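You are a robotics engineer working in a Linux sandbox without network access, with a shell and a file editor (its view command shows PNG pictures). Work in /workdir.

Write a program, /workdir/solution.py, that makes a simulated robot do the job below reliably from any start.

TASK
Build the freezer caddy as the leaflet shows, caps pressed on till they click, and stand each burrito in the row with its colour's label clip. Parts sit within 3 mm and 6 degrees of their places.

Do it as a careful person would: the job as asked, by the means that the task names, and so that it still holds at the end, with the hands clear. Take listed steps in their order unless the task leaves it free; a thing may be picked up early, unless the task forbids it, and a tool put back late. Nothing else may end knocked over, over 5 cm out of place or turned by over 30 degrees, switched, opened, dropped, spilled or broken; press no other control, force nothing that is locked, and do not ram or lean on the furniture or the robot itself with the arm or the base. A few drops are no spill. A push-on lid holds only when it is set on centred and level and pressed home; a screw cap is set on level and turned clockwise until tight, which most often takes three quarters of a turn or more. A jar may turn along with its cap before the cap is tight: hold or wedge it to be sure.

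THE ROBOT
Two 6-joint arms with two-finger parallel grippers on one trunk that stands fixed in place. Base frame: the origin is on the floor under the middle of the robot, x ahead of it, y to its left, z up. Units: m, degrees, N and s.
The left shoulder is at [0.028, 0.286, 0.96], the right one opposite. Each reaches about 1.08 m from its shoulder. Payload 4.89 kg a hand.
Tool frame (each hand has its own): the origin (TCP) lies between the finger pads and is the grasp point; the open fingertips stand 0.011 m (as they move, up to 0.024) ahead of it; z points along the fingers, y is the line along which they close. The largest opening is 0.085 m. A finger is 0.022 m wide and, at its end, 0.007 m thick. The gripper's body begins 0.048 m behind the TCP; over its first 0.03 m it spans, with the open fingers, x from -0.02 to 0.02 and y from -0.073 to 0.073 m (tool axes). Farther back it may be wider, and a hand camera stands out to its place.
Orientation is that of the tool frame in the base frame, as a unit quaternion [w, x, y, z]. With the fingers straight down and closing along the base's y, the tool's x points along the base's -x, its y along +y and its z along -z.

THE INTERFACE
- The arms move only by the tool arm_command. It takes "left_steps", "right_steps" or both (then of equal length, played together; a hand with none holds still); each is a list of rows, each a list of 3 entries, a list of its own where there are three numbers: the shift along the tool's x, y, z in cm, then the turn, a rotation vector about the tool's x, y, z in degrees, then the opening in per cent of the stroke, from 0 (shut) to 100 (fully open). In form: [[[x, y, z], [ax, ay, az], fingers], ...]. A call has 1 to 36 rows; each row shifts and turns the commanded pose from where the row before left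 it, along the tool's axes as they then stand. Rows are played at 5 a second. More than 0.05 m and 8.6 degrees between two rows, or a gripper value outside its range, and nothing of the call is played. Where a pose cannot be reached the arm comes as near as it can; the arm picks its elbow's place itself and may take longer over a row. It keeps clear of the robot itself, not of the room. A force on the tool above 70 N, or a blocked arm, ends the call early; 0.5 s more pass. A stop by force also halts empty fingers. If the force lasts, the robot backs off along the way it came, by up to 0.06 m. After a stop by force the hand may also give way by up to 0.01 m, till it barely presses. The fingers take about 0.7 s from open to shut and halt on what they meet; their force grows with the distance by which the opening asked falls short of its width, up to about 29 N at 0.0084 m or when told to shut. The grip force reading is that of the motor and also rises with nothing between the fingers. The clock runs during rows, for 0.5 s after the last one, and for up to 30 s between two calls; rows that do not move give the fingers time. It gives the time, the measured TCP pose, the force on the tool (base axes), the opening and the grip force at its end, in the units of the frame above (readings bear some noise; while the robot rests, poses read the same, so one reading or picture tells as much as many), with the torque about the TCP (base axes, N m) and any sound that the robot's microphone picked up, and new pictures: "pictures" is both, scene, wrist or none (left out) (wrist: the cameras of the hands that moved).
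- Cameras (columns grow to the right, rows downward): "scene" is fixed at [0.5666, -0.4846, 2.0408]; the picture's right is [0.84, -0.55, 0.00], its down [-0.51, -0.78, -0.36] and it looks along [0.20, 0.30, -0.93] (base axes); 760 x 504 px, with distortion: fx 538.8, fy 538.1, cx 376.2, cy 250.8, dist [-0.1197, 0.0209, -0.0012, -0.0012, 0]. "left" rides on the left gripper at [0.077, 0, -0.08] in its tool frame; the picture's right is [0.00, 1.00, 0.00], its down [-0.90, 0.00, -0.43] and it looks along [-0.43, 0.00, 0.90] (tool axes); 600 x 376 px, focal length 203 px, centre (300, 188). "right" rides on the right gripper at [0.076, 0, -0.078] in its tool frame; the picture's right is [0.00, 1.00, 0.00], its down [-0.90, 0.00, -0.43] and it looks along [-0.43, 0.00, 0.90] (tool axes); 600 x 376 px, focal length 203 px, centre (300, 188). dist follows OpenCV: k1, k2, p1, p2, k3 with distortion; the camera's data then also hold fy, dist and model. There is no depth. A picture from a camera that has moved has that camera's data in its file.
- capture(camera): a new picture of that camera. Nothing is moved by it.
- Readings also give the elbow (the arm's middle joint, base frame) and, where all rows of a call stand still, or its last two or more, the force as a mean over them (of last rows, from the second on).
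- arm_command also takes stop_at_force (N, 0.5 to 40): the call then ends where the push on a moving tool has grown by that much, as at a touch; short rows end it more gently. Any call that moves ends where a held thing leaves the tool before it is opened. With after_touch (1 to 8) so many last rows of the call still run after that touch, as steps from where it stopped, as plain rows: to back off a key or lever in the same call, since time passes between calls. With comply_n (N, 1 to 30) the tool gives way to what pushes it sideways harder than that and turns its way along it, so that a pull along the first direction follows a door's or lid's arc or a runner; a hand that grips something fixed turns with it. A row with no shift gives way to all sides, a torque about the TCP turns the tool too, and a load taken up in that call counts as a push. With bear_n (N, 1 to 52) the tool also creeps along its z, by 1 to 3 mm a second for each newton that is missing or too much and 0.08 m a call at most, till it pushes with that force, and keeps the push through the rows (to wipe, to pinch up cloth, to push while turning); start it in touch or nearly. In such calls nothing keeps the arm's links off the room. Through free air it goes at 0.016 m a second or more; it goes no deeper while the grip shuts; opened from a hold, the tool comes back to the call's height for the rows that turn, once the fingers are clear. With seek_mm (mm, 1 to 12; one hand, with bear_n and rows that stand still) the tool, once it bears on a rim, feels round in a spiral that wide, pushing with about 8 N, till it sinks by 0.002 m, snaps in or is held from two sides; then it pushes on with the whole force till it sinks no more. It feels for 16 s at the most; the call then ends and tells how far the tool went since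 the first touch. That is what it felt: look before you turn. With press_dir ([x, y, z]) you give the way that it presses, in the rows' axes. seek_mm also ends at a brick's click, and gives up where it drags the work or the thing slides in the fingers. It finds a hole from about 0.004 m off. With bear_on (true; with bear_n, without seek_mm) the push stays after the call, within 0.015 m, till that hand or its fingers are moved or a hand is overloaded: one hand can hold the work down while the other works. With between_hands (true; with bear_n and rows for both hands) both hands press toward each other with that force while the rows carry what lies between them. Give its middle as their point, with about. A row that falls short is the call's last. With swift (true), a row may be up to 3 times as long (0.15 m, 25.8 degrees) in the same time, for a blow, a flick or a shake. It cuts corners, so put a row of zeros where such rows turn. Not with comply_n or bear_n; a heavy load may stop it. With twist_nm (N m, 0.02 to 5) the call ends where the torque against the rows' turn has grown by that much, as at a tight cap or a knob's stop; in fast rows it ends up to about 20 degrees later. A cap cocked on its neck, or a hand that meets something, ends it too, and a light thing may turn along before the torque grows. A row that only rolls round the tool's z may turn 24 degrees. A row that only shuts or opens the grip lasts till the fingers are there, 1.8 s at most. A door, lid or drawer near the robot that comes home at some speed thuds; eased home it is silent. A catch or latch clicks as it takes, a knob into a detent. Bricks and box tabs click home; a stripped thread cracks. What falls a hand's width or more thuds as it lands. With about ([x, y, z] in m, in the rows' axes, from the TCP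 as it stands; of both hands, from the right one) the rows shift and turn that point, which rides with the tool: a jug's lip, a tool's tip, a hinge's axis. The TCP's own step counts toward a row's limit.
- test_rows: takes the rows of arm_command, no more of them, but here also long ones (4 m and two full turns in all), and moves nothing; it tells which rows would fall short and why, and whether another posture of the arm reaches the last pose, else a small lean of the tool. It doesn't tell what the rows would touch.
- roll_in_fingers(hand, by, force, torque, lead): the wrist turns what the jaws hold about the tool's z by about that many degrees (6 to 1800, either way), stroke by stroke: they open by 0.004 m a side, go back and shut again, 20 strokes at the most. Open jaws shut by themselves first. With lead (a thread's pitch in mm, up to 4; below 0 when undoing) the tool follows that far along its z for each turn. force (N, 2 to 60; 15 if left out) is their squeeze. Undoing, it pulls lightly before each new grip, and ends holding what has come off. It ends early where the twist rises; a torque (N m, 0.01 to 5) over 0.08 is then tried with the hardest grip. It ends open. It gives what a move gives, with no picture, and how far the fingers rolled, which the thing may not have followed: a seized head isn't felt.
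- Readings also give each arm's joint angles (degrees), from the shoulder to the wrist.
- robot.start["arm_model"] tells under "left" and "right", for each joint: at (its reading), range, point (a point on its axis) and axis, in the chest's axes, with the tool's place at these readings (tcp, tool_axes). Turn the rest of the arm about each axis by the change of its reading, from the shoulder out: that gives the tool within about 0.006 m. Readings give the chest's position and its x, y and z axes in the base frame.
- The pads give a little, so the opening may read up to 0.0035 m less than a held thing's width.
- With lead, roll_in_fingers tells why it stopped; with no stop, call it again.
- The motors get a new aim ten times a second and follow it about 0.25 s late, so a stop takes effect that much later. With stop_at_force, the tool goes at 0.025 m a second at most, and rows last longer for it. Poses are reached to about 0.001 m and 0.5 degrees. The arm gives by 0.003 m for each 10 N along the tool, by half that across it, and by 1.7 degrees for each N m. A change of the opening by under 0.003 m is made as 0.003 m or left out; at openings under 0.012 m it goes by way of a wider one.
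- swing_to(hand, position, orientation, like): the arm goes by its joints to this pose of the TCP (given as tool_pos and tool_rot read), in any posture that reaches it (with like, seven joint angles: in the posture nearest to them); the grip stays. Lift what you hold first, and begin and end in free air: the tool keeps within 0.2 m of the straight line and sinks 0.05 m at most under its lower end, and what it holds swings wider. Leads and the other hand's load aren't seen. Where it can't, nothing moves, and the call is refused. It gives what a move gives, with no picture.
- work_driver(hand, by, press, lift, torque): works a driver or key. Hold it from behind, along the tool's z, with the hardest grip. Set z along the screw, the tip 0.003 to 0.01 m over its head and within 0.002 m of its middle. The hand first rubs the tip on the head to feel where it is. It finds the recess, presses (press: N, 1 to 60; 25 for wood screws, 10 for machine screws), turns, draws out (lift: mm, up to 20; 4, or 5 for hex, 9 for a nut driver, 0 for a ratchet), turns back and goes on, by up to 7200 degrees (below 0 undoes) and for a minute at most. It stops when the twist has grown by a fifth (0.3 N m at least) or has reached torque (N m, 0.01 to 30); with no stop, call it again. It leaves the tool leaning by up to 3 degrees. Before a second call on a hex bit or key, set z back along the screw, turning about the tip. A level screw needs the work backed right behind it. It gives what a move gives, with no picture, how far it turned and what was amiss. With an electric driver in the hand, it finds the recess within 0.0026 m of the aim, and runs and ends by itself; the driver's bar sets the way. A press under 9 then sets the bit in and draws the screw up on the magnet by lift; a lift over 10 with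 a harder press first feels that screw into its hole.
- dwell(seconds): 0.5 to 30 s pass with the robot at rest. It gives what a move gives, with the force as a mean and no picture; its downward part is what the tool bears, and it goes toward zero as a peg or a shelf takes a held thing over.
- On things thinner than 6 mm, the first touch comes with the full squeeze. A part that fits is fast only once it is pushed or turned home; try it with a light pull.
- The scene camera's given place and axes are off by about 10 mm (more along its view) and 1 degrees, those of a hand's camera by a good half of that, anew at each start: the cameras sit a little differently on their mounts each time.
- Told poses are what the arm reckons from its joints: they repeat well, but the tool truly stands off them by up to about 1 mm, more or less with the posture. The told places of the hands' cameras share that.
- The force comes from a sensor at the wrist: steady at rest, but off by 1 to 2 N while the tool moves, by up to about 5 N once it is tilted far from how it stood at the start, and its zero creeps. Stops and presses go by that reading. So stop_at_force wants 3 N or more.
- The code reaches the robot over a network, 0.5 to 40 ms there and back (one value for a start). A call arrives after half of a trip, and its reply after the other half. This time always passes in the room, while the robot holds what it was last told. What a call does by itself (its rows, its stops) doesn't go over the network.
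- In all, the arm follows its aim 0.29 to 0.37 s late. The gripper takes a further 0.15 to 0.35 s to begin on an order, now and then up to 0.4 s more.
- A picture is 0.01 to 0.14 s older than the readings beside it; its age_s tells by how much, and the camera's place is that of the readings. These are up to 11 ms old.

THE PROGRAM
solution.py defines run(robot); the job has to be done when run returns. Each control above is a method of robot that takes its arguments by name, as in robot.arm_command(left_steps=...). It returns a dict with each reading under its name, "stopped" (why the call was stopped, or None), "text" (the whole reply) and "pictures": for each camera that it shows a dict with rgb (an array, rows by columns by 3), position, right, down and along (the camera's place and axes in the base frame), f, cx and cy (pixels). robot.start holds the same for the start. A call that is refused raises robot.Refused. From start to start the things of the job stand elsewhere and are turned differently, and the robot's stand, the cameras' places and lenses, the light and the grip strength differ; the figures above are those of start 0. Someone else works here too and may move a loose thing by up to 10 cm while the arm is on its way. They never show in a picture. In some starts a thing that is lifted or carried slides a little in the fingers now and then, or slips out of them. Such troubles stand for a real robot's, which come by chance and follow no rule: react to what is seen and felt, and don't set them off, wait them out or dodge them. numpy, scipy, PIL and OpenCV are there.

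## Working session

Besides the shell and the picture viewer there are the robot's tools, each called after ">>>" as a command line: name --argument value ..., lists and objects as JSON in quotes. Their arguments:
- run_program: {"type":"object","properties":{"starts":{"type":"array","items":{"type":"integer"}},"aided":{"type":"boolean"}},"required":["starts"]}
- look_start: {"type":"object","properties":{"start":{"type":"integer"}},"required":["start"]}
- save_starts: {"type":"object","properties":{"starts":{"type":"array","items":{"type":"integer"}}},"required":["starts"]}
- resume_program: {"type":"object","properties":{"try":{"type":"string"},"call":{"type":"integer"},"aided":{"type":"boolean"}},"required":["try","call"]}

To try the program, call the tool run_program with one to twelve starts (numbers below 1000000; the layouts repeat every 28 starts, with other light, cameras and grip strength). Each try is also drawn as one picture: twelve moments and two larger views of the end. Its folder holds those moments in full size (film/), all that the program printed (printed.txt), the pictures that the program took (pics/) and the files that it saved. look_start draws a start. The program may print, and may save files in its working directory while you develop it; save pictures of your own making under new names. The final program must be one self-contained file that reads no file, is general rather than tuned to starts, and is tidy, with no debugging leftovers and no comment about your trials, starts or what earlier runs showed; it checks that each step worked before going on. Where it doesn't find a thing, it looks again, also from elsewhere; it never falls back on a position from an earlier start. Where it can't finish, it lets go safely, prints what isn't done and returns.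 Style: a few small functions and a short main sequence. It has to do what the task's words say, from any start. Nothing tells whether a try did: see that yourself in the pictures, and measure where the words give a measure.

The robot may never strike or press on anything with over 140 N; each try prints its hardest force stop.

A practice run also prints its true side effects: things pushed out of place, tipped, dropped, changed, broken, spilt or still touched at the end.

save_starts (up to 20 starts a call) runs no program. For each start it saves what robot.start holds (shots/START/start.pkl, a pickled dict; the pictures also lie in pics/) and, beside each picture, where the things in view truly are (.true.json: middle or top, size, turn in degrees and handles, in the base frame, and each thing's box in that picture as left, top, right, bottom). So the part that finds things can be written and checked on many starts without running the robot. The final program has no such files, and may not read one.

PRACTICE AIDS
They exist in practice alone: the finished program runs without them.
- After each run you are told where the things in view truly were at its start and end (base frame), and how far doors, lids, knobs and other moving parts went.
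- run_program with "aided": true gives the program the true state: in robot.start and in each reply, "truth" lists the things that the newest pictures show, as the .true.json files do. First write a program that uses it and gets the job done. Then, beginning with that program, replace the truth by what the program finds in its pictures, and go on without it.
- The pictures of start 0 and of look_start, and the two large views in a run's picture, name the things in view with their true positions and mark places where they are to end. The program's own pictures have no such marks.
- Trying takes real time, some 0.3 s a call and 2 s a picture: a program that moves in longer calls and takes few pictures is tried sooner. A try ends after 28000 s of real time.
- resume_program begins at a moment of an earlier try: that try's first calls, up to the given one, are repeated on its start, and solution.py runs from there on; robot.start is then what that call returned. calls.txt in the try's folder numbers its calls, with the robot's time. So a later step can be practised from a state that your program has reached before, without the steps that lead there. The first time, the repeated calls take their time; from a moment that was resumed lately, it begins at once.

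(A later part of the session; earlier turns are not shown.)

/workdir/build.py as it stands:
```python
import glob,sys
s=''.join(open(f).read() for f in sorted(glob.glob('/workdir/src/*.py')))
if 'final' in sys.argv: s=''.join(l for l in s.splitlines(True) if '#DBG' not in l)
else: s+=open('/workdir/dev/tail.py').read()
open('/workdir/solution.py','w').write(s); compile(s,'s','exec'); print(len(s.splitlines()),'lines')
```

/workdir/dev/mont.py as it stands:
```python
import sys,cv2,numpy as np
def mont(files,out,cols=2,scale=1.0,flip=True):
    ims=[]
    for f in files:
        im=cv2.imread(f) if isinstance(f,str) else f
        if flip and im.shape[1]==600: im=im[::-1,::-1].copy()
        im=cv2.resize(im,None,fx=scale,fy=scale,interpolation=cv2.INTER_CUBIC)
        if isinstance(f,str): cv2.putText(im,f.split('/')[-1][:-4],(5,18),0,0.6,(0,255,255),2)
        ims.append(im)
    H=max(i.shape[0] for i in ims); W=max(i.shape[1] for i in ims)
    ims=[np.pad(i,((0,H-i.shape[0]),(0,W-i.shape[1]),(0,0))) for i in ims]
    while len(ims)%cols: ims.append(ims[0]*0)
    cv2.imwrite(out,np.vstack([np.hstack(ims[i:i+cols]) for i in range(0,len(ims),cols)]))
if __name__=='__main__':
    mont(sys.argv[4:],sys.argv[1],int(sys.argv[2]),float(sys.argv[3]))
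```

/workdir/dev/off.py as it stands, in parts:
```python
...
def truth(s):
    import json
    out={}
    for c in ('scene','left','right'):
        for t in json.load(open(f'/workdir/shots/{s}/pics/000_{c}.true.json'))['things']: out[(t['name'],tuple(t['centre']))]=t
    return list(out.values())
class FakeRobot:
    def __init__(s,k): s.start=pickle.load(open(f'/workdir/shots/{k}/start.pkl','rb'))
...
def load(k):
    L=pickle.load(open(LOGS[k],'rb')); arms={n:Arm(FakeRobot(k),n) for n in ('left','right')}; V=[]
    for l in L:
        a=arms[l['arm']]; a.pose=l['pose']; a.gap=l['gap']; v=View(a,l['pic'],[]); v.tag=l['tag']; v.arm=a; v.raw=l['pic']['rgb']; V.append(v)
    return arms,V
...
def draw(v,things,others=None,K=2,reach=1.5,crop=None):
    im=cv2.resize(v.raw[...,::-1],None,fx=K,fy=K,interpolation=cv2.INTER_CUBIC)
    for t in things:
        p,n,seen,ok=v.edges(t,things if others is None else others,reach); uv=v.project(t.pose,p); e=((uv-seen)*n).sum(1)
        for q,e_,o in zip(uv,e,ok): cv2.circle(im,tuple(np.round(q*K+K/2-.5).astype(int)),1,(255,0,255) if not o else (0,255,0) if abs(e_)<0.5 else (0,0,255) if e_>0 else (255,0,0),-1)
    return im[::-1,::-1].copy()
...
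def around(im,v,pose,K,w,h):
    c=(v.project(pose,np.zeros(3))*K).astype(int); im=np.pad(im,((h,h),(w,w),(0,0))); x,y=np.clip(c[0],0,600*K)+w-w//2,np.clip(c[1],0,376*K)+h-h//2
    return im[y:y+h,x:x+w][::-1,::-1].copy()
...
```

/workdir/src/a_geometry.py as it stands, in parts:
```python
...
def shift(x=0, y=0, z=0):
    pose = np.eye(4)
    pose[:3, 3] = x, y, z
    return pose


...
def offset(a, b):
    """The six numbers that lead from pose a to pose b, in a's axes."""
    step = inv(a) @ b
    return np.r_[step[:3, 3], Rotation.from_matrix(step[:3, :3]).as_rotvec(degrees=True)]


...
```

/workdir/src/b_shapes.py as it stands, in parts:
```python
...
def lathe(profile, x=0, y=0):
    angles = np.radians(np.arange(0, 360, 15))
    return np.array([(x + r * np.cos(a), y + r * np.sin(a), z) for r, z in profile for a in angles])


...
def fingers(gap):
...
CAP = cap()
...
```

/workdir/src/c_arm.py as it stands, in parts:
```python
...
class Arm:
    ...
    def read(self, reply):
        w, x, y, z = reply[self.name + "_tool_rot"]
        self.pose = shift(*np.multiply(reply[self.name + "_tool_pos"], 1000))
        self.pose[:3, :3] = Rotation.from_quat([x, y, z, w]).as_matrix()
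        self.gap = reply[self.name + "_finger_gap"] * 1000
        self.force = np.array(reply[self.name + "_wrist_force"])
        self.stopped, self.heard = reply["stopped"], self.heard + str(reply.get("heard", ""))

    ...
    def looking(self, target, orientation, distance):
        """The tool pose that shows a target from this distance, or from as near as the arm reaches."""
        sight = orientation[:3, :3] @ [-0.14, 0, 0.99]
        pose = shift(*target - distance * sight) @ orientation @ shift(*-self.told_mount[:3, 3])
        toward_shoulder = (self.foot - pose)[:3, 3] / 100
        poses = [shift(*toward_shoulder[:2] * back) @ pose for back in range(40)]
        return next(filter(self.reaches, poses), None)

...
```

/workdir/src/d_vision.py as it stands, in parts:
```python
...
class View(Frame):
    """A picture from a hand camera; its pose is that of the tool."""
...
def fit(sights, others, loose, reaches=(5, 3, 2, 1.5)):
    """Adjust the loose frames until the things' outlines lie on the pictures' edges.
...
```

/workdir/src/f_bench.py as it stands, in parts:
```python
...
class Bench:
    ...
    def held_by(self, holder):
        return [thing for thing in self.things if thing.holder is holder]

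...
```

>>> run_program --starts '[5,12,4,0]' --aided true

```text
start 5: the program ran to its end; ended at 8 s after 2 calls; force stops 0; side effects: none; picture: runs/012_start5/film.png
truly, at the start (base frame, m): caddy base middle [0.81, -0.026, 0.951], turned -72.0 degrees; side panel middle [0.723, 0.182, 0.948], turned -72.0 degrees; end panel middle [0.627, 0.152, 0.948], turned -72.0 degrees; short divider middle [0.813, -0.261, 0.948], turned -72.0 degrees; side panel middle [0.77, 0.198, 0.948], turned -72.0 degrees; end panel middle [0.675, 0.167, 0.948], turned -72.0 degrees; short divider middle [0.86, -0.246, 0.948], turned -72.0 degrees; long divider middle [0.908, -0.231, 0.948], turned -72.0 degrees; label clip middle [0.721, -0.305, 0.927], turned 128.0 degrees; frozen burrito middle [0.573, 0.313, 0.931], turned 14.0 degrees; frozen burrito middle [0.646, 0.336, 0.931], turned 19.0 degrees; frozen burrito middle [0.829, 0.293, 0.931], turned 58.0 degrees; label clip middle [0.883, -0.516, 0.927], turned 168.0 degrees; frozen burrito middle [0.815, -0.439, 0.931], turned 13.0 degrees; frozen burrito middle [0.887, -0.416, 0.931], turned -161.0 degrees; frozen burrito middle [0.973, -0.374, 0.931], turned 165.0 degrees
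truly, at the end (base frame, m): caddy base middle [0.81, -0.026, 0.951], turned -72.0 degrees; side panel middle [0.723, 0.182, 0.948], turned -72.0 degrees; end panel middle [0.627, 0.152, 0.948], turned -72.0 degrees; short divider middle [0.813, -0.261, 0.948], turned -72.0 degrees; side panel middle [0.77, 0.198, 0.948], turned -72.0 degrees; end panel middle [0.675, 0.167, 0.948], turned -72.0 degrees; short divider middle [0.86, -0.246, 0.948], turned -72.0 degrees; long divider middle [0.908, -0.231, 0.948], turned -72.0 degrees; label clip middle [0.721, -0.305, 0.927], turned 128.0 degrees; frozen burrito middle [0.573, 0.313, 0.931], turned 14.0 degrees; frozen burrito middle [0.646, 0.336, 0.931], turned 19.0 degrees; frozen burrito middle [0.829, 0.293, 0.931], turned 58.0 degrees; label clip middle [0.883, -0.516, 0.927], turned 168.0 degrees; frozen burrito middle [0.815, -0.439, 0.931], turned 13.0 degrees; frozen burrito middle [0.887, -0.416, 0.931], turned -161.0 degrees; frozen burrito middle [0.973, -0.374, 0.931], turned 165.0 degrees
   travel right 7 rows [40, 40]
   travel left 22 rows [40, 40]
Traceback (most recent call last):
  File "solution.py", line 1022, in run
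    try: _run(_R)
         ~~~~^^^^
  File "solution.py", line 965, in run
    survey(bench, find_base(bench))
                  ~~~~~~~~~^^^^^^^
  File "solution.py", line 780, in find_base
    if fit(product(sum(views.values(), []), [bench.base]), [], {bench.base: [10, 10, 2, 0, 0, 4]}, (12, 8, 5))[bench.base] > 0.1:
       ~~~^^^^^^^^^^^^^^^^^^^^^^^^^^^^^^^^^^^^^^^^^^^^^^^^^^^^^^^^^^^^^^^^^^^^^^^^^^^^^^^^^^^^^^^^^^^^^^^^^^^^
  File "solution.py", line 557, in fit
    found = np.concatenate([edge[-1] for edge in edges])
ValueError: need at least one array to concatenate

END calls 2 time 7.5 cpu 0

start 12: the program ran to its end; ended at 8 s after 2 calls; force stops 0; side effects: none; picture: runs/012_start12/film.png
truly, at the start (base frame, m): caddy base middle [0.846, -0.061, 0.951], turned -72.0 degrees; side panel middle [0.758, 0.147, 0.948], turned -72.0 degrees; end panel middle [0.663, 0.117, 0.948], turned -72.0 degrees; short divider middle [0.848, -0.297, 0.948], turned -72.0 degrees; side panel middle [0.806, 0.162, 0.948], turned -72.0 degrees; end panel middle [0.71, 0.132, 0.948], turned -72.0 degrees; short divider middle [0.896, -0.281, 0.948], turned -72.0 degrees; long divider middle [0.943, -0.266, 0.948], turned -72.0 degrees; label clip middle [0.742, -0.257, 0.927], turned -80.0 degrees; frozen burrito middle [0.609, 0.278, 0.931], turned 14.0 degrees; frozen burrito middle [0.661, 0.329, 0.931], turned 32.0 degrees; frozen burrito middle [0.873, 0.383, 0.931], turned 3.0 degrees; label clip middle [0.784, -0.193, 0.927], turned 152.0 degrees; frozen burrito middle [0.847, -0.478, 0.931], turned 9.0 degrees; frozen burrito middle [0.923, -0.451, 0.931], turned -161.0 degrees; frozen burrito middle [1.066, -0.388, 0.931], turned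 -137.0 degrees
truly, at the end (base frame, m): caddy base middle [0.846, -0.061, 0.951], turned -72.0 degrees; side panel middle [0.758, 0.147, 0.948], turned -72.0 degrees; end panel middle [0.663, 0.117, 0.948], turned -72.0 degrees; short divider middle [0.848, -0.297, 0.948], turned -72.0 degrees; side panel middle [0.806, 0.162, 0.948], turned -72.0 degrees; end panel middle [0.71, 0.132, 0.948], turned -72.0 degrees; short divider middle [0.896, -0.281, 0.948], turned -72.0 degrees; long divider middle [0.943, -0.266, 0.948], turned -72.0 degrees; label clip middle [0.742, -0.257, 0.927], turned -80.0 degrees; frozen burrito middle [0.609, 0.278, 0.931], turned 14.0 degrees; frozen burrito middle [0.661, 0.329, 0.931], turned 32.0 degrees; frozen burrito middle [0.873, 0.383, 0.931], turned 3.0 degrees; label clip middle [0.784, -0.193, 0.927], turned 152.0 degrees; frozen burrito middle [0.847, -0.478, 0.931], turned 9.0 degrees; frozen burrito middle [0.923, -0.451, 0.931], turned -161.0 degrees; frozen burrito middle [1.066, -0.388, 0.931], turned -137.0 degrees
   travel right 13 rows [40, 40]
   travel left 17 rows [40, 40]
Traceback (most recent call last):
  File "solution.py", line 1022, in run
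    try: _run(_R)
         ~~~~^^^^
  File "solution.py", line 965, in run
    survey(bench, find_base(bench))
                  ~~~~~~~~~^^^^^^^
  File "solution.py", line 780, in find_base
    if fit(product(sum(views.values(), []), [bench.base]), [], {bench.base: [10, 10, 2, 0, 0, 4]}, (12, 8, 5))[bench.base] > 0.1:
       ~~~^^^^^^^^^^^^^^^^^^^^^^^^^^^^^^^^^^^^^^^^^^^^^^^^^^^^^^^^^^^^^^^^^^^^^^^^^^^^^^^^^^^^^^^^^^^^^^^^^^^^
  File "solution.py", line 557, in fit
    found = np.concatenate([edge[-1] for edge in edges])
ValueError: need at least one array to concatenate

END calls 2 time 7.8 cpu 0

start 4: the program ran to its end; ended at 7 s after 2 calls; force stops 0; side effects: none; picture: runs/012_start4/film.png
truly, at the start (base frame, m): caddy base middle [0.775, 0.08, 0.951], turned -72.0 degrees; side panel middle [0.687, 0.288, 0.948], turned -72.0 degrees; end panel middle [0.592, 0.258, 0.948], turned -72.0 degrees; short divider middle [0.777, -0.155, 0.948], turned -72.0 degrees; side panel middle [0.735, 0.304, 0.948], turned -72.0 degrees; end panel middle [0.64, 0.273, 0.948], turned -72.0 degrees; short divider middle [0.825, -0.14, 0.948], turned -72.0 degrees; long divider middle [0.872, -0.125, 0.948], turned -72.0 degrees; label clip middle [0.687, -0.082, 0.927], turned 80.0 degrees; frozen burrito middle [0.541, 0.402, 0.931], turned -2.0 degrees; frozen burrito middle [0.611, 0.442, 0.931], turned 19.0 degrees; frozen burrito middle [0.805, 0.491, 0.931], turned 50.0 degrees; label clip middle [0.969, -0.246, 0.927], turned -42.0 degrees; frozen burrito middle [0.78, -0.333, 0.931], turned 13.0 degrees; frozen burrito middle [0.852, -0.31, 0.931], turned -161.0 degrees; frozen burrito middle [0.928, -0.287, 0.931], turned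 -152.0 degrees
truly, at the end (base frame, m): caddy base middle [0.775, 0.08, 0.951], turned -72.0 degrees; side panel middle [0.687, 0.288, 0.948], turned -72.0 degrees; end panel middle [0.592, 0.258, 0.948], turned -72.0 degrees; short divider middle [0.777, -0.155, 0.948], turned -72.0 degrees; side panel middle [0.735, 0.304, 0.948], turned -72.0 degrees; end panel middle [0.64, 0.273, 0.948], turned -72.0 degrees; short divider middle [0.825, -0.14, 0.948], turned -72.0 degrees; long divider middle [0.872, -0.125, 0.948], turned -72.0 degrees; label clip middle [0.687, -0.082, 0.927], turned 80.0 degrees; frozen burrito middle [0.541, 0.402, 0.931], turned -2.0 degrees; frozen burrito middle [0.611, 0.442, 0.931], turned 19.0 degrees; frozen burrito middle [0.805, 0.491, 0.931], turned 50.0 degrees; label clip middle [0.969, -0.246, 0.927], turned -42.0 degrees; frozen burrito middle [0.78, -0.333, 0.931], turned 13.0 degrees; frozen burrito middle [0.852, -0.31, 0.931], turned -161.0 degrees; frozen burrito middle [0.928, -0.287, 0.931], turned -152.0 degrees
   travel right 13 rows [40, 40]
   travel left 13 rows [40, 40]
Traceback (most recent call last):
  File "solution.py", line 1022, in run
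    try: _run(_R)
         ~~~~^^^^
  File "solution.py", line 965, in run
    survey(bench, find_base(bench))
                  ~~~~~~~~~^^^^^^^
  File "solution.py", line 780, in find_base
    if fit(product(sum(views.values(), []), [bench.base]), [], {bench.base: [10, 10, 2, 0, 0, 4]}, (12, 8, 5))[bench.base] > 0.1:
       ~~~^^^^^^^^^^^^^^^^^^^^^^^^^^^^^^^^^^^^^^^^^^^^^^^^^^^^^^^^^^^^^^^^^^^^^^^^^^^^^^^^^^^^^^^^^^^^^^^^^^^^
  File "solution.py", line 557, in fit
    found = np.concatenate([edge[-1] for edge in edges])
ValueError: need at least one array to concatenate

END calls 2 time 7.1 cpu 0

start 0: the program ran to its end; ended at 8 s after 2 calls; force stops 0; side effects: none; picture: runs/012_start0/film.png
truly, at the start (base frame, m): caddy base middle [0.81, -0.026, 0.951], turned -72.0 degrees; side panel middle [0.723, 0.182, 0.948], turned -72.0 degrees; end panel middle [0.627, 0.152, 0.948], turned -72.0 degrees; short divider middle [0.82, -0.267, 0.948], turned -66.0 degrees; side panel middle [0.77, 0.198, 0.948], turned -72.0 degrees; end panel middle [0.675, 0.167, 0.948], turned -72.0 degrees; short divider middle [0.865, -0.246, 0.948], turned -66.0 degrees; long divider middle [0.911, -0.225, 0.948], turned -66.0 degrees; label clip middle [0.723, -0.158, 0.927], turned 28.0 degrees; frozen burrito middle [0.58, 0.289, 0.931], turned 14.0 degrees; frozen burrito middle [0.646, 0.336, 0.931], turned 19.0 degrees; frozen burrito middle [0.74, 0.394, 0.931], turned 41.0 degrees; label clip middle [0.723, -0.326, 0.927], turned -66.0 degrees; frozen burrito middle [0.82, -0.444, 0.931], turned 19.0 degrees; frozen burrito middle [0.887, -0.416, 0.931], turned -161.0 degrees; frozen burrito middle [1.077, -0.383, 0.931], turned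 177.0 degrees
truly, at the end (base frame, m): caddy base middle [0.81, -0.026, 0.951], turned -72.0 degrees; side panel middle [0.723, 0.182, 0.948], turned -72.0 degrees; end panel middle [0.627, 0.152, 0.948], turned -72.0 degrees; short divider middle [0.82, -0.267, 0.948], turned -66.0 degrees; side panel middle [0.77, 0.198, 0.948], turned -72.0 degrees; end panel middle [0.675, 0.167, 0.948], turned -72.0 degrees; short divider middle [0.865, -0.246, 0.948], turned -66.0 degrees; long divider middle [0.911, -0.225, 0.948], turned -66.0 degrees; label clip middle [0.723, -0.158, 0.927], turned 28.0 degrees; frozen burrito middle [0.58, 0.289, 0.931], turned 14.0 degrees; frozen burrito middle [0.646, 0.336, 0.931], turned 19.0 degrees; frozen burrito middle [0.74, 0.394, 0.931], turned 41.0 degrees; label clip middle [0.723, -0.326, 0.927], turned -66.0 degrees; frozen burrito middle [0.82, -0.444, 0.931], turned 19.0 degrees; frozen burrito middle [0.887, -0.416, 0.931], turned -161.0 degrees; frozen burrito middle [1.077, -0.383, 0.931], turned 177.0 degrees
   travel right 13 rows [40, 40]
   travel left 20 rows [40, 40]
Traceback (most recent call last):
  File "solution.py", line 1022, in run
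    try: _run(_R)
         ~~~~^^^^
  File "solution.py", line 965, in run
    survey(bench, find_base(bench))
                  ~~~~~~~~~^^^^^^^
  File "solution.py", line 780, in find_base
    if fit(product(sum(views.values(), []), [bench.base]), [], {bench.base: [10, 10, 2, 0, 0, 4]}, (12, 8, 5))[bench.base] > 0.1:
       ~~~^^^^^^^^^^^^^^^^^^^^^^^^^^^^^^^^^^^^^^^^^^^^^^^^^^^^^^^^^^^^^^^^^^^^^^^^^^^^^^^^^^^^^^^^^^^^^^^^^^^^
  File "solution.py", line 557, in fit
    found = np.concatenate([edge[-1] for edge in edges])
ValueError: need at least one array to concatenate

END calls 2 time 8.3 cpu 0
```

```bash
cd /workdir; python - <<'E'
p='/workdir/src/c_arm.py'; s=open(p).read()
s=s.replace('''        pose = shift(*target - distance * sight) @ orientation @ shift(*-self.told_mount[:3, 3])
''','''        pose = shift(*target - distance * sight - orientation[:3, 3]) @ orientation @ shift(*-self.told_mount[:3, 3])
''')
open(p,'w').write(s)
E
python build.py
```

```text
1024 lines
```

>>> run_program --starts '[5]' --aided true

```text
start 5: the program ran to its end; ended at 671 s after 278 calls; force stops 0; side effects: none; picture: runs/013_start5/film.png
truly, at the start (base frame, m): caddy base middle [0.81, -0.026, 0.951], turned -72.0 degrees; side panel middle [0.723, 0.182, 0.948], turned -72.0 degrees; end panel middle [0.627, 0.152, 0.948], turned -72.0 degrees; short divider middle [0.813, -0.261, 0.948], turned -72.0 degrees; side panel middle [0.77, 0.198, 0.948], turned -72.0 degrees; end panel middle [0.675, 0.167, 0.948], turned -72.0 degrees; short divider middle [0.86, -0.246, 0.948], turned -72.0 degrees; long divider middle [0.908, -0.231, 0.948], turned -72.0 degrees; label clip middle [0.721, -0.305, 0.927], turned 128.0 degrees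; frozen burrito middle [0.573, 0.313, 0.931], turned 14.0 degrees; frozen burrito middle [0.646, 0.336, 0.931], turned 19.0 degrees; frozen burrito middle [0.829, 0.293, 0.931], turned 58.0 degrees; label clip middle [0.883, -0.516, 0.927], turned 168.0 degrees; frozen burrito middle [0.815, -0.439, 0.931], turned 13.0 degrees; frozen burrito middle [0.887, -0.416, 0.931], turned -161.0 degrees; frozen burrito middle [0.973, -0.374, 0.931], turned 165.0 degrees
truly, at the end (base frame, m): caddy base middle [0.807, -0.027, 0.951], turned -76.0 degrees; side panel middle [0.753, -0.041, 0.952], turned -75.0 degrees; end panel middle [0.786, 0.055, 0.952], turned 14.0 degrees; short divider middle [0.801, 0.0, 0.952], turned 15.0 degrees; side panel middle [0.862, -0.012, 0.952], turned -76.0 degrees; end panel middle [0.829, -0.108, 0.952], turned -166.0 degrees; short divider middle [0.815, -0.054, 0.952], turned 15.0 degrees; long divider middle [0.808, -0.027, 0.952], turned 105.0 degrees; label clip middle [0.721, -0.305, 0.927], turned 128.0 degrees; frozen burrito middle [0.573, 0.313, 0.931], turned 14.0 degrees; frozen burrito middle [0.646, 0.336, 0.931], turned 19.0 degrees; frozen burrito middle [0.829, 0.293, 0.931], turned 58.0 degrees; label clip middle [0.883, -0.516, 0.927], turned 168.0 degrees; frozen burrito middle [0.815, -0.439, 0.931], turned 13.0 degrees; frozen burrito middle [0.887, -0.416, 0.931], turned -161.0 degrees; frozen burrito middle [0.973, -0.374, 0.931], turned 165.0 degrees
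61)  [R c9 t10 r0 e86 s4 o38 g(-4 21)] [R c3 t10 r0 e58 s-8 o38 g(-4 21)]
   travel left 51 rows [40, 40]
   travel right 13 rows [40, 40]
   before grasp 1.0 [ 0.3 -0.1  0.   0.  -0.  -0. ]
   gripped 24.0 None [ 0.5  0.5 -0.9 -0.  -0.2 -0.3] [-0.6  0.3  0.7]
   travel right 30 rows [10, 17]
   lookout 320 55 45
   travel left 22 rows [40, 37]
   inspect 0.62 0.68 [-0.1 -0.8  0.   0.   0.   0.1] [-1.3  0.1  0.6  0.  -7.4 -0. ] [ 0.8 -0.2 -0.4  0.   0.  -0. ] 
   HEARD snap call 231
   STOPPED stopped in row 9 (right hand): the force on the tool changed by as much as was asked; the commanded pose now lies on the row's line, as far along as the tool got call 231
   lowered True stopped in row 9 (right hand): the force on the tool changed by as much as was asked; the commanded pose now lies on the row's line, as far along as the tool got snap [ 0.5  0.9  0.3  0.2 -0.8 -0.3] [-1.5 -0.2 -1.5] 24.0
   inspect 0.64 0.83 [ 0.   0.7 -0.1  0.   0.  -0.3] [-0.3  0.6 -0.8 -0.2  0.2 -0.1] [ 0.5 -0.6 -0.3  0.  -0.1 -0. ] 
cap @235 t585 (-145 -158 8 up+z yaw 108)  [R c10 t10 r-0 e83 s-10 o38 g(-4 21)] [R c4 t10 r0 e30 s20 o38 g(-4 21)]
   travel left 21 rows [40, 40]
   travel right 21 rows [40, 40]
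   before grasp 1.0 [-0.1  0.1  0.  -0.   0.   0. ]
   gripped 23.5 None [-0.1 -0.1  0.4  0.   0.1 -0.2] [-0.8 -0.1  0.9]
   travel right 44 rows [9, 17]
   lookout 260 55 45
   travel left 27 rows [40, 40]
   inspect 0.38 1.0 [ 0.8  0.1 -0.1  0.   0.   0.1] [-2.  -0.   2.7 -0.  -8.3 -0. ] [ 0.1 -0.9  0.9 -0.1 -0.  -0.2] 
   lowered False None  [ 3.4  0.9 -8.1 -0.1 -3.  -0.1] [3.8 2.8 5.9] 23.5
   inspect 0.36 0.81 [ 0.1 -0.4  0.   0.   0.  -0.1] [-0.2 -0.   0.2  0.  -2.3  0. ] [ 0.2 -0.5  0.8 -0.1 -0.  -0.2] 
   lowered False None  [ 6.8  1.1 -7.5  0.5 -4.4 -0.2] [ 6.1  1.9 11. ] 23.5
   inspect 0.44 0.83 [ 0.2 -1.3  0.   0.   0.  -0.8] [ 0.3  0.  -0.3 -0.  -1.5  0. ] [ 0.   0.1  0.3 -0.2 -0.1 -0.4] 
   HEARD snap call 265
   lowered True None snap [ 9.8  0.8 -1.3  0.4 -4.4 -0.4] [ 7.4 -1.8 13.8] 23.5
   inspect 0.36 0.98 [-0.2 -3.1 -0.2  0.   0.  -1.6] [-1.7  0.6  1.6  0.4 -1.7  0.7] [ 0.6 -0.3  0.3 -0.2 -0.1 -0.2] 
cap @269 t641 (-106 -134 7 up+z yaw 162)  [R c10 t10 r-0 e82 s2 o38 g(-4 21)] [R c2 t10 r0 e69 s2 o38 g(-4 21)]
   travel left 27 rows [40, 40]
   travel right 48 rows [4, 40]
   before grasp 1.0 [ 0.   0.2  0.   0.  -0.  -0.1]
   gripped 0.0 None [-0.1  0.4 -0.2  0.1 -0.3  0. ] [-0.4  0.   0.9]
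Not done: the cap was not grasped
END calls 278 time 671.3 cpu 41
```

```bash
cd /workdir; grep -v "travel" runs/013_start5/printed.txt | cut -c1-170 | sed 's/stopped in row/row/; s/: the force on the tool changed.*got/ FORCE/' | head -90
```

```text
cal right 0.75 [ 0.1 -4.8 -8.1 -0.1  0.1 -0.5] [-3.7  4.9 -0.9  0.   0.   0.2]
cal left 0.79 [ 6.   0.1  1.8 -0.4 -0.1  0.3] [-3.8  4.6 -0.6  0.   0.   0.1]
  found rack [np.float64(0.43)] @41 t123 (-229 -52 -2 up+z yaw -180) 
  found rack [np.float64(0.47)] @41 t123 (222 -51 -0 up+z yaw -180) 
  found side panel [np.float64(0.92), np.float64(0.12), np.float64(0.28), np.float64(0.51), np.float64(0.92), np.float64(0.91), np.float64(0.0), np.float64(0.0), np.float
  found side panel [np.float64(0.91), np.float64(0.07), np.float64(0.28), np.float64(0.5), np.float64(0.91), np.float64(0.0), np.float64(0.0), np.float64(0.0), np.float64
  found end panel [np.float64(0.76), np.float64(0.09), np.float64(0.8), np.float64(0.88), np.float64(0.0), np.float64(0.0), np.float64(0.0), np.float64(0.0)] @41 t123 (-2
  found end panel [np.float64(0.76), np.float64(0.1), np.float64(0.8), np.float64(0.0), np.float64(0.0), np.float64(0.0), np.float64(0.0)] @41 t123 (-228 -116 39 up+z yaw
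  found long divider [np.float64(0.62), np.float64(0.04), np.float64(0.04), np.float64(0.58), np.float64(0.56), np.float64(0.86)] @41 t123 (222 35 38 up+z yaw -180) TRUE[
  found short divider [np.float64(0.83), np.float64(0.06), np.float64(0.05), np.float64(0.83), np.float64(0.85)] @41 t123 (222 -14 38 up+z yaw -180) TRUE[-1.1 -0.  -0.2] 
  found short divider [np.float64(0.83), np.float64(0.05), np.float64(0.05), np.float64(0.83)] @41 t123 (222 -65 38 up+z yaw -180) TRUE[-1.1  0.7 -0.3] tilt 0
  found red burrito [np.float64(0.64)] @41 t123 (-397 -118 21 up+y yaw -4) TRUE[-1.9 -2.  -0.5] tilt 90
  found red burrito [np.float64(0.61)] @41 t123 (-397 -42 21 up+y yaw 2) TRUE[-1.2 -1.2 -0.5] tilt 90
  found red burrito [np.float64(0.59)] @41 t123 (-301 118 21 up+y yaw 41) TRUE[-1.4  0.7 -0.8] tilt 90
  found green burrito [np.float64(0.67)] @41 t123 (392 -116 22 up+y yaw -4) TRUE[-1.   0.1 -1.3] tilt 90
  found green burrito [np.float64(0.67)] @41 t123 (391 -40 22 up+y yaw -0) TRUE[-0.  -0.4 -0.9] tilt 90
  found green burrito [np.float64(0.68)] @41 t123 (377 54 22 up+y yaw -33) TRUE[ 0.3  1.1 -1.3] tilt 90
  found red clip [np.float64(0.84), np.float64(0.0)] @41 t123 (236 -165 18 up+z yaw 20) TRUE[-0.9 -0.  -1.6] tilt 0
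  found green clip [np.float64(0.9), np.float64(0.0)] @41 t123 (487 -74 15 up+z yaw 58) TRUE[-1.1  0.3  1.4] tilt 0
  found cap [np.float64(1.0)] @41 t123 (104 -108 8 up+z yaw 161) 
  found cap [np.float64(1.0)] @41 t123 (127 -152 8 up+z yaw 107) 
  found cap [np.float64(1.0)] @41 t123 (-106 -134 7 up+z yaw 162) 
  found cap [np.float64(1.0)] @41 t123 (-145 -158 8 up+z yaw 108) 
side panel @41 t123 (-229 34 38 up+z yaw 180) TRUE[-0.6 -1.  -0.2] tilt 0 [L c11 t25 r0 e82 s-72 o21 g(-4 25)] [L c10 t25 r0 e43 s-56 o21 g(-4 25)]
   before grasp 0.72 [-0.7  1.4  0.  -0.   0.   0.1]
   gripped 4.0 None [ 0.2  0.3  0.1 -0.1 -0.  -0. ] [ 0.7 -0.7  1.2]
   lookout 260 55 45
   inspect 0.79 0.66 [-0.3  0.2 -1.1  0.   0.   0.2] [-1.3 -0.  -0.4 -0.2  0.2 -0.2] [ 0.2  0.1  0.5 -0.   0.  -0. ] TRUE[ 0.6 -0.1  0.7] tilt 0
   STOPPED row 19 (left hand): the force on the tool changed by as much as was asked; the commanded pose now lies on the row's line, as far along as the tool g
   lowered True row 19 (left hand): the force on the tool changed by as much as was asked; the commanded pose now lies on the row's line, as far along as the t
   inspect 0.81 0.89 [-0.2 -0.2  0.4  0.   0.  -0.3] [-0.  -1.2  0.5  0.3 -0.3 -0.6] [ 0.1  0.1  0.6  0.  -0.   0.1] TRUE[0.4 1.3 0.4] tilt 0
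side panel @64 t192 (-228 -16 38 up+z yaw -180) TRUE[-0.1 -0.5 -0.3] tilt 0 [L c4 t1 r-1 e75 s-64 o21 g(-0 26)] [L c2 t0 r0 e39 s-48 o21 g(-0 26)]
   before grasp 0.9 [ 0.8  1.4  0.  -0.2  0.  -0.1]
   gripped 4.0 None [ 0.3 -0.1 -0.4  0.4  0.   0. ] [-0.5 -0.1  0.2]
   lookout 260 55 45
   inspect 0.7 0.93 [0.3 0.1 1.  0.  0.  0. ] [ 0.2  0.2 -0.6  0.5 -0.1 -0.2] [-0.5  0.1 -0.4  0.  -0.  -0. ] TRUE[ 0.4 -0.1  0. ] tilt 0
   STOPPED row 20 (left hand): the force on the tool changed by as much as was asked; the commanded pose now lies on the row's line, as far along as the tool g
   lowered True row 20 (left hand): the force on the tool changed by as much as was asked; the commanded pose now lies on the row's line, as far along as the t
   inspect 0.74 0.96 [ 0.   0.1 -0.2  0.   0.  -0. ] [-0.3 -0.6  1.   2.7  0.4 -0.2] [-0.4 -0.2  0.1  0.   0.  -0. ] TRUE[ 0.6  0.2 -0.8] tilt 0
end panel @85 t234 (-228 -66 41 up+z yaw -180) TRUE[-1.1 -1.5 -3.7] tilt 0 [R c4 t0 r0 e33 s73 o21 g(-0 26)] [R c0 t0 r0 e38 s5 o21 g(-0 26)]
   before grasp 0.87 [-2.2  1.2  0.   0.   0.   0.1]
   gripped 4.0 None [-0.5  0.8  0.2  0.5  0.2 -0.3] [-0.6  0.4  0.1]
   lookout 260 55 45
   inspect 0.8 0.71 [ 0.2  0.4 -0.2  0.   0.   0.4] [ 2.3 -0.6 -2.2  0.  -0.6 -0. ] [ 1.2 -0.8 -0.3 -0.3 -0.3  0. ] TRUE[-0.2 -0.  -0.7] tilt 0
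   STOPPED row 19 (right hand): the force on the tool changed by as much as was asked; the commanded pose now lies on the row's line, as far along as the tool 
   lowered True row 19 (right hand): the force on the tool changed by as much as was asked; the commanded pose now lies on the row's line, as far along as the 
   inspect 0.73 0.65 [-0.1  0.1  0.   0.   0.   0.2] [-0.1 -0.7 -2.5  0.4  1.5 -4.3] [ 1.3 -0.4 -0.4 -0.2 -0.2  0.1] TRUE[-1.2  0.1  2.9] tilt 0
end panel @108 t292 (-228 -116 39 up+z yaw 180) TRUE[-0.3 -0.7 -0.9] tilt 0 [L c3 t1 r-0 e91 s-60 o21 g(-0 26)] [L c2 t0 r0 e48 s35 o21 g(-0 26)]
   before grasp 0.9 [ 0.9  1.6  0.  -0.1 -0.   0.5]
   gripped 4.0 None [ 0.3 -1.   0.6  0.1 -0.2 -0.1] [ 0.  -0.2  0.7]
   lookout 260 55 45
   inspect 0.63 0.8 [ 0.3  0.3  0.3  0.   0.  -0.1] [ 1.3 -0.2 -0.  -0.2  0.5  0.3] [ 0.2  0.5 -1.1  0.2 -0.1 -0.2] TRUE[-0.  -0.1 -0.1] tilt 1
   lowered True None  [-0.1  0.5 -0.6 -0.  -0.2  0.3] [-0.5 -0.5  2.8] 4.0
   inspect 0.65 0.96 [-0.2  0.6  0.1  0.   0.  -0. ] [ 0.1 -1.3  1.2  0.1  0.4 -0.9] [-0.   0.1 -0.8  0.2 -0.1 -0.1] TRUE[-1.8 -0.1 -1.2] tilt 0
short divider @129 t341 (222 -65 38 up+z yaw -180) TRUE[-1.1  0.7 -0.3] tilt 0 [R c7 t0 r0 e61 s-75 o21 g(-12 26)] [R c3 t0 r0 e36 s-3 o21 g(-12 26)]
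   before grasp 0.96 [ 1.1  0.2  0.  -0.  -0.   0.1]
   gripped 4.0 None [ 0.8 -0.1 -0.4 -0.3 -0.1 -0.2] [ 0.3  0.5 -0.1]
   lookout 320 55 45
   inspect 0.65 0.65 [-0.4 -0.6 -0.3  0.   0.  -0.3] [ 1.  -0.   1.4  0.1 -0.2 -0. ] [-0.1  0.2 -0.6 -0.  -0.1 -0. ] TRUE[-0.3  0.4 -2.3] tilt 0
   STOPPED row 17 (right hand): the force on the tool changed by as much as was asked; the commanded pose now lies on the row's line, as far along as the tool 
   lowered False row 17 (right hand): the force on the tool changed by as much as was asked; the commanded pose now lies on the row's line, as far along as the
   inspect 0.65 0.63 [-0.2 -0.1  0.1  0.   0.   0. ] [ 0.1 -0.  -0.3  0.   0.1 -0. ] [ 0.   0.2 -0.8 -0.1 -0.1 -0. ] TRUE[-0.6 -0.1 -2.4] tilt 1
   STOPPED row 17 (right hand): the force on the tool changed by as much as was asked; the commanded pose now lies on the row's line, as far along as the tool 
   lowered True row 17 (right hand): the force on the tool changed by as much as was asked; the commanded pose now lies on the row's line, as far along as the 
   inspect 0.68 0.96 [ 0.2 -0.   0.1  0.   0.  -0.1] [-0.6 -0.5  1.8  0.  -0.3  0.2] [ 0.1 -0.1 -0.8 -0.1 -0.1 -0. ] TRUE[-0.4 -0.2 -1.7] tilt 0
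short divider @155 t398 (222 -14 38 up+z yaw -180) TRUE[-1.1 -0.  -0.2] tilt 0 [R c4 t0 r0 e46 s-75 o21 g(-0 26)] [R c0 t0 r0 e36 s1 o21 g(-0 26)]
   before grasp 0.98 [ 1.   0.   0.  -0.1 -0.   0.2]
   gripped 4.0 None [-0.2 -0.2 -0.  -0.3 -0.   0.1] [-0.6 -0.3  0.2]
   lookout 260 55 45
   inspect 0.64 0.63 [ 0.2  0.2 -0.4  0.   0.   0.4] [-0.2 -0.   0.6  0.2 -0.1 -0.1] [ 0.7 -0.3 -0.2 -0.2 -0.1  0. ] TRUE[-0.2 -0.2 -0.9] tilt 1
   STOPPED row 17 (right hand): the force on the tool changed by as much as was asked; the commanded pose now lies on the row's line, as far along as the tool 
   lowered True row 17 (right hand): the force on the tool changed by as much as was asked; the commanded pose now lies on the row's line, as far along as the 
   inspect 0.63 0.97 [ 0.2 -0.1 -0.2  0.   0.  -0.2] [-0.2 -0.4  0.7  0.4 -0.4  0.4] [ 1.3  0.3 -1.5 -0.1 -0.3 -0.1] TRUE[ 0.3  0.2 -0.1] tilt 0
long divider @172 t438 (222 35 38 up+z yaw -180) TRUE[-1.   0.4 -0.5] tilt 0 [R c8 t15 r0 e29 s-80 o21 g(-3 26)] [R c8 t15 r0 e38 s94 o21 g(-3 26)]
   before grasp 0.98 [ 1.6 -0.3  0.   0.1 -0.  -0. ]
   gripped 4.0 None [ 0.2  0.5 -0.5  0.2 -0.1  0.3] [-0.7  0.2  0. ]
   lookout 260 55 45
   inspect 0.41 0.64 [ 1.  -0.2  0.9  0.   0.   0.2] [-0.1  0.1 -0.   0.1  0.2  0. ] [-0.  -0.6  0.7 -0.  -0.1 -0.1] TRUE[-0.7  0.1 -0.9] tilt 0
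   STOPPED row 18 (right hand): the force on the tool changed by as much as was asked; the commanded pose now lies on the row's line, as far along as the tool 
   lowered True row 18 (right hand): the force on the tool changed by as much as was asked; the commanded pose now lies on the row's line, as far along as the 
   inspect 0.41 0.95 [ 0.6  0.2  0.3  0.   0.  -0.1] [-0.5 -0.7 -0.  -0.2  0.1 -0.1] [-0.2 -0.8 -0.  -0.  -0.1  0. ] TRUE[-1.6 -0.1 -0.5] tilt 0
cap @192 t482 (127 -152 8 up+z yaw 107)  [L c9 t10 r0 e42 s-5 o38 g(-4 21)] [L c4 t10 r0 e45 s18 o38 g(-4 21)]
   before grasp 1.0 [ 0.6  0.7 -0.  -0.   0.  -0.5]
   gripped 24.0 None [-0.4 -0.5 -0.6  0.   0.1 -0. ] [ 0.2 -0.1  0.5]
   lookout 260 55 45
   inspect 0.71 0.87 [-1.7  0.3 -0.3  0.   0.  -0.1] [-1.7  0.1  0.7  0.  -5.4  0. ] [-1.2  0.8  0.   0.2  0.2  0.1] 
   HEARD snap call 209
   STOPPED row 9 (left hand): the force on the tool changed by as much as was asked; the commanded pose now lies on the row's line, as far along as the tool go
   lowered True row 9 (left hand): the force on the tool changed by as much as was asked; the commanded pose now lies on the row's line, as far along as the to
   inspect 0.77 0.95 [ 0.   0.7  0.2  0.   0.  -0.4] [-1.   0.3  0.3  0.2 -0.1 -0.3] [-1.3  0.5 -0.5  0.   0.2  0.1] 
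```

View /workdir/runs/013_start5/film.png

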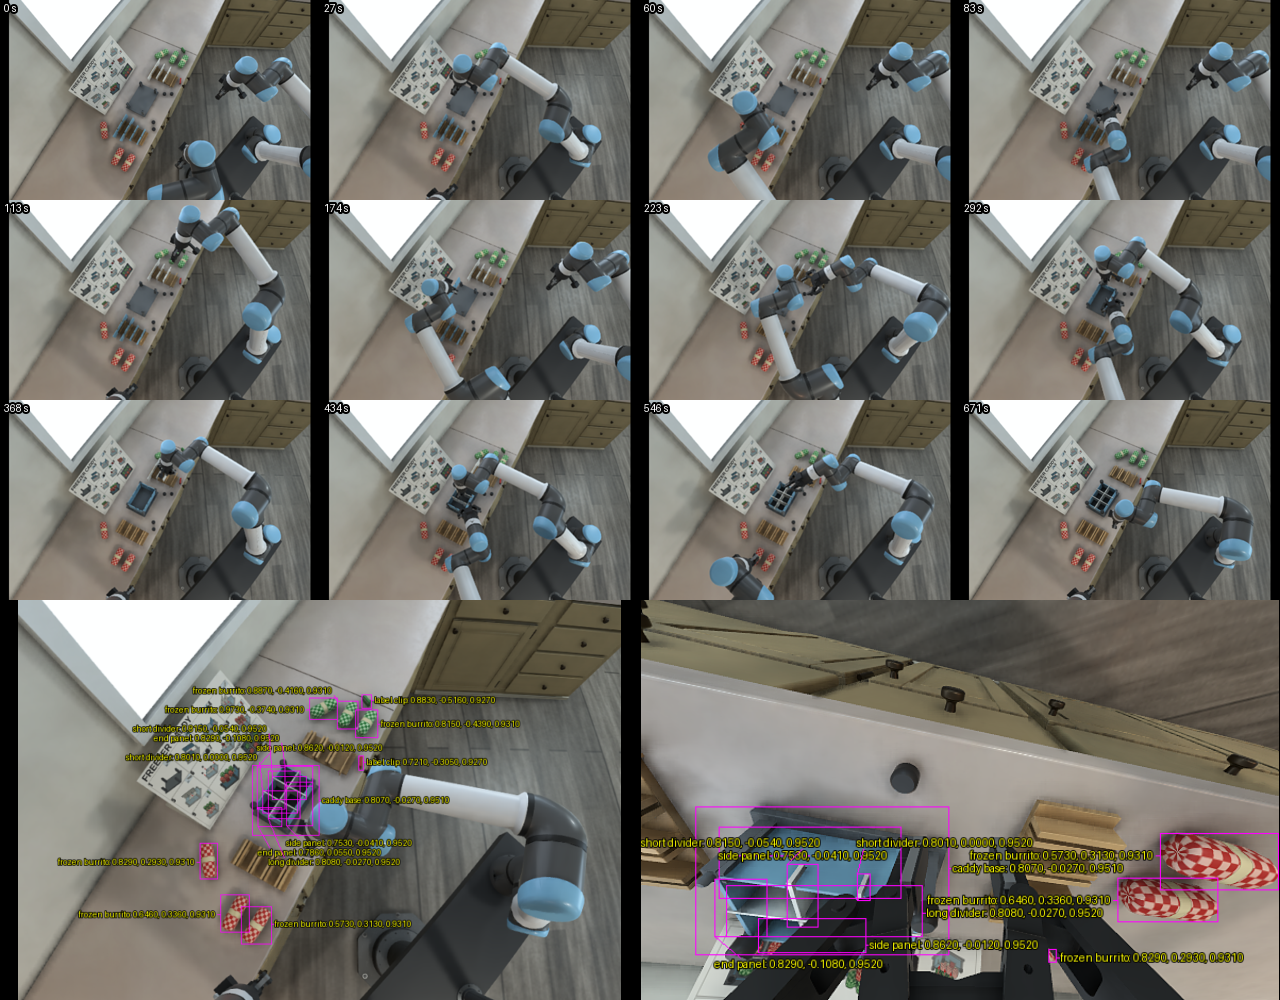

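```bash
cd /workdir; ls runs/013_start5 runs/013_start5/pics | head -20; du -sh runs/013_start5; sed -n '244,266p' runs/013_start5/calls.txt | cut -c1-330
cat > dev/st.py <<'E'
from off import *
import json
class U(pickle.Unpickler):
    def persistent_load(s,p): return None if p[0]=='none' else fingers(p[1]) if p[0]=='fingers' else globals()[p[1]]
def rundir(r): return sorted(glob.glob('/workdir/runs/*%s'%r))[-1]
def revive(v,d):
    if v.rgb is not None: return v
    f=glob.glob('%s/pics/%03d_%s.png'%(d,v.n,v.arm.name))[0]; v.raw=cv2.imread(f)[...,::-1].copy()
    keep=dict(local=v.local,robot_parts=v.robot_parts)
    View.__init__(v,v.arm,dict(rgb=v.raw,f=v.focal,cx=v.centre[0]+.5,cy=v.centre[1]+.5),[]); v.__dict__.update(keep); return v
def states(r):
    d=rundir(r); f=open(d+'/state.pkl','rb'); out={}
    while True:
        try: n,v,b=U(f).load(); out[n]=(v,b)
        except EOFError: return d,out
def get(S,*ns):
    """views ns in the bench of the last one"""
    d,o=S; b=o[ns[-1]][1]; vs=[]
    for n in ns:
        v=revive(o[n][0],d); v.mount=[a for a in b.arms if a.name==v.arm.name][0].mount; vs.append(v)
    return (b,*vs)
E
cd dev; cat > t25.py <<'E'
from st import *
S=states('013_start5'); print(list(S[1]))
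E
python t25.py
```

```text
runs/013_start5:
calls.txt
film
film.png
pics
printed.txt
solution.py
state.pkl

runs/013_start5/pics:
000_left.json
000_left.png
000_right.json
000_right.png
000_scene.json
000_scene.png
004_left.json
004_left.png
009_right.json
009_right.png
29M	runs/013_start5
244 615.5 s arm_command
245 621.8 s arm_command
246 621.8 s capture
247 621.9 s capture
248 623.4 s arm_command
249 624.3 s arm_command
250 625.1 s arm_command
251 626.8 s arm_command
252 627.6 s arm_command
253 627.6 s capture
254 627.7 s capture
255 629.1 s arm_command
256 630.0 s arm_command
257 630.8 s arm_command
258 631.9 s arm_command
259 632.7 s arm_command
260 632.8 s capture
261 632.8 s capture
262 634.3 s arm_command
263 635.1 s arm_command
264 636.0 s arm_command
265 637.8 s arm_command
266 640.3 s arm_command
[3, 6, 9, 11, 13, 16, 20, 22, 24, 27, 29, 31, 33, 37, 39, 41, 46, 55, 56, 63, 64, 67, 76, 77, 84, 85, 91, 100, 101, 107, 108, 112, 121, 122, 128, 129, 133, 142, 143, 149, 150, 154, 155, 158, 164, 165, 171, 172, 175, 185, 186, 191, 192, 197, 206, 207, 212, 213, 218, 227, 228, 234, 235, 238, 246, 247, 253, 254, 260, 261, 268, 269, 273]
```

```bash
cd /workdir/dev; python - <<'E'
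s=open('st.py').read()
s=s.replace("""f=glob.glob('%s/pics/%03d_%s.png'%(d,v.n,v.arm.name))[0];""","""f=[f for f in sorted(glob.glob(d+'/pics/*.png'),key=lambda f:int(f.split('/')[-1].split('_')[0])) if '/000_' not in f][ORDER[d].index(v.n)]; assert v.arm.name in f;""")
s=s.replace("except EOFError: return d,out","except EOFError: ORDER[d]=list(out); return d,out").replace("import json","ORDER={}")
open('st.py','w').write(s)
E
cat > t25.py <<'E'
from st import *
S=states('013_start5'); ims=[]
for n in (206,227,246):
    b,own,side=get(S,n,n+1); part=b.held_by(b.arms[own.arm.name=='right'])[0]
    for v in (own,side):
        ims.append(around(draw(v,[b.base,part],b.things,K=5),v,part.pose,5,1,1) if 0 else None)
        im=draw(v,[b.base,part],b.things,K=5)[::-1,::-1]; ims[-1]=around(im,v,part.pose,5,500,400)
mont(ims[::2]+ims[1::2],'/workdir/v/a.png',3,1)
E
python t25.py
```

```text
(no output)
```

View /workdir/v/a.png

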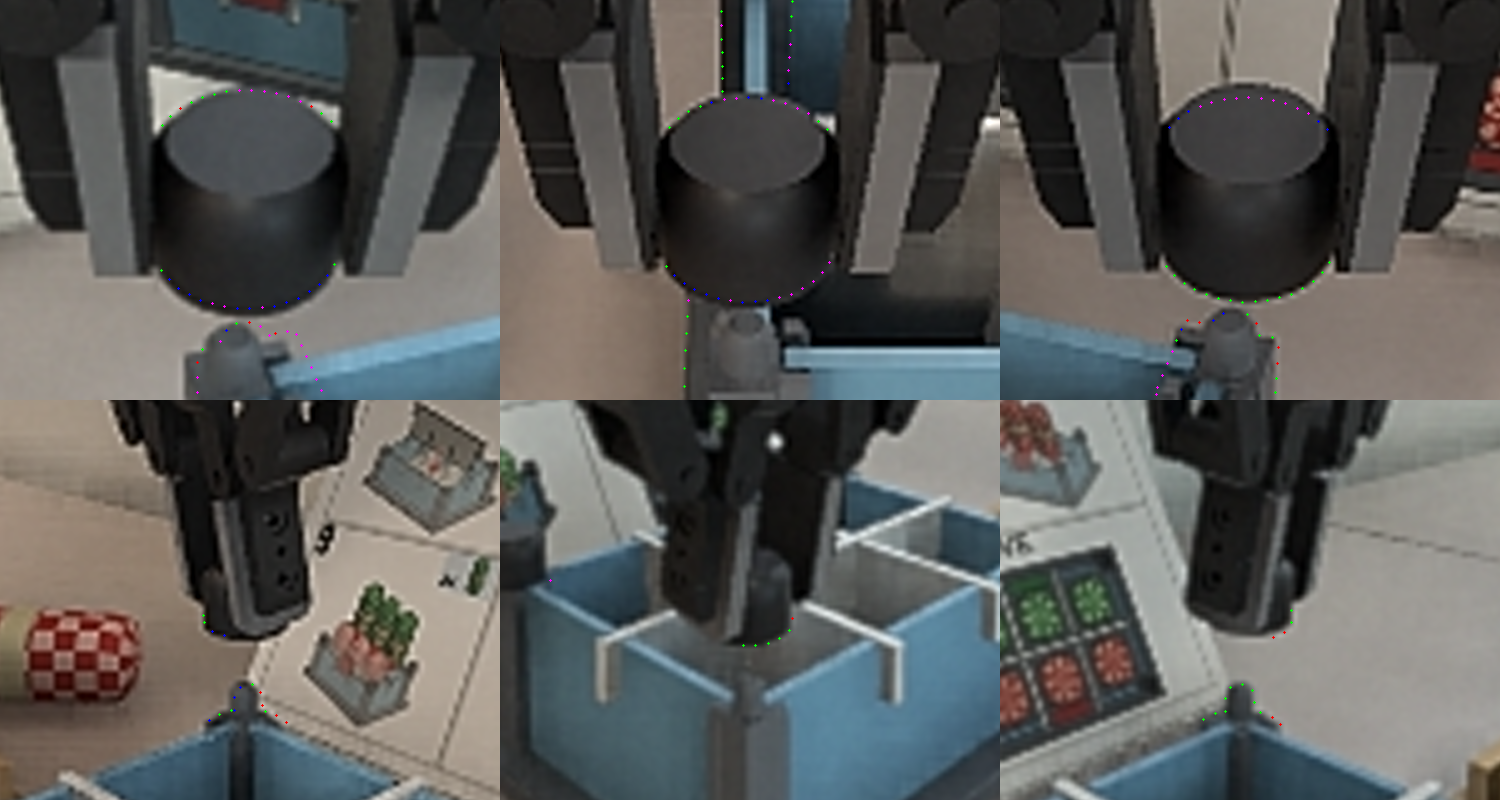

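```bash
cd /workdir/dev; cat > t26.py <<'E'
from st import *
S=states('013_start5')
for prof in ([(11, -8), (12, -7), (12, 5), (11.2, 7.1), (9, 8)],[(12, -8), (12, 6), (11.4, 7.4), (10, 8)],[(12, -8), (12, 7), (11, 8)],[(12, -8),(12,8)]):
  CAP.exact=[lathe(prof)]; o=[]
  for n in (206,227,246):
    S=states('013_start5'); b,own,side=get(S,n,n+1); part=b.held_by(b.arms[own.arm.name=='right'])[0]; L=part.local
    q=fit(product((own,side),[b.base,part]),b.things,{b.base:[3,3,1,0,0,2],part:[5,.3,5,.3,8,.3],side:[1.2]*3+[.2]*3},(8,5,3,2,1.5))
    o.append('%.2f %s'%(q[part],offset(L,part.local).round(1)))
  print(prof,*o)
for k in (18,22,15,17,23): print(k,[(t['name'][:9],np.round(np.array(t['centre'])*1000).astype(int).tolist(),round(t['yaw']),t['tilt']) for t in truth(k) if 'clip' in t['name'] or 'long' in t['name'] or 'base' in t['name']])
ims=[]
for k in (18,22):
    arms,V=load(k); ims+=[V[13].raw[...,::-1],V[15].raw[...,::-1]]
mont(ims,'/workdir/v/a.png',2,1.3)
E
python t26.py
```

```text
[(11, -8), (12, -7), (12, 5), (11.2, 7.1), (9, 8)] 0.87 [-1.8  0.1  0.7  0.  -5.4  0. ] 0.68 [-1.6  0.   0.9  0.  -6.5 -0. ] 1.00 [-2.1 -0.   2.8 -0.  -8.4 -0. ]
[(12, -8), (12, 6), (11.4, 7.4), (10, 8)] 0.79 [ 0.7 -0.  -1.4 -0.  -2.5  0. ] 0.68 [ 0.3 -0.  -0.5  0.  -1.6 -0. ] 0.97 [ 0.1 -0.   1.1 -0.  -3.8 -0. ]
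[(12, -8), (12, 7), (11, 8)] 0.78 [ 1.2 -0.  -1.9  0.  -1.5 -0. ] 0.63 [ 0.4 -0.1 -0.6 -0.   0.1 -0. ] 1.00 [ 0.5 -0.   0.7 -0.  -2.6 -0. ]
[(12, -8), (12, 8)] 0.74 [ 2.1 -0.1 -3.  -0.   1.7 -0. ] 0.65 [ 1.  -0.1 -1.4 -0.   3.2 -0. ] 0.94 [ 2.  -0.1 -1.  -0.  -0.9  0. ]
18 [('caddy bas', [843, 5, 951], -69, 0), ('long divi', [943, -195, 948], -72, 0), ('label cli', [714, -147, 927], -82, 0), ('label cli', [771, -323, 915], -152, 90)]
22 [('caddy bas', [810, 45, 951], -72, 0), ('long divi', [908, -160, 948], -72, 0), ('label cli', [932, -87, 915], -59, 90), ('label cli', [750, -234, 935], 99, 0)]
15 [('caddy bas', [810, -26, 951], -72, 0), ('long divi', [908, -231, 948], -72, 0), ('label cli', [728, -133, 915], 105, 90), ('label cli', [743, -356, 927], -73, 0)]
17 [('caddy bas', [775, 80, 951], -72, 0), ('long divi', [872, -125, 948], -72, 0), ('label cli', [946, -49, 927], -58, 0), ('label cli', [680, -195, 915], -86, 90)]
23 [('caddy bas', [810, 45, 951], -72, 0), ('long divi', [908, -160, 948], -72, 0), ('label cli', [693, -100, 915], -87, 90), ('label cli', [1018, -232, 927], 37, 0)]
```

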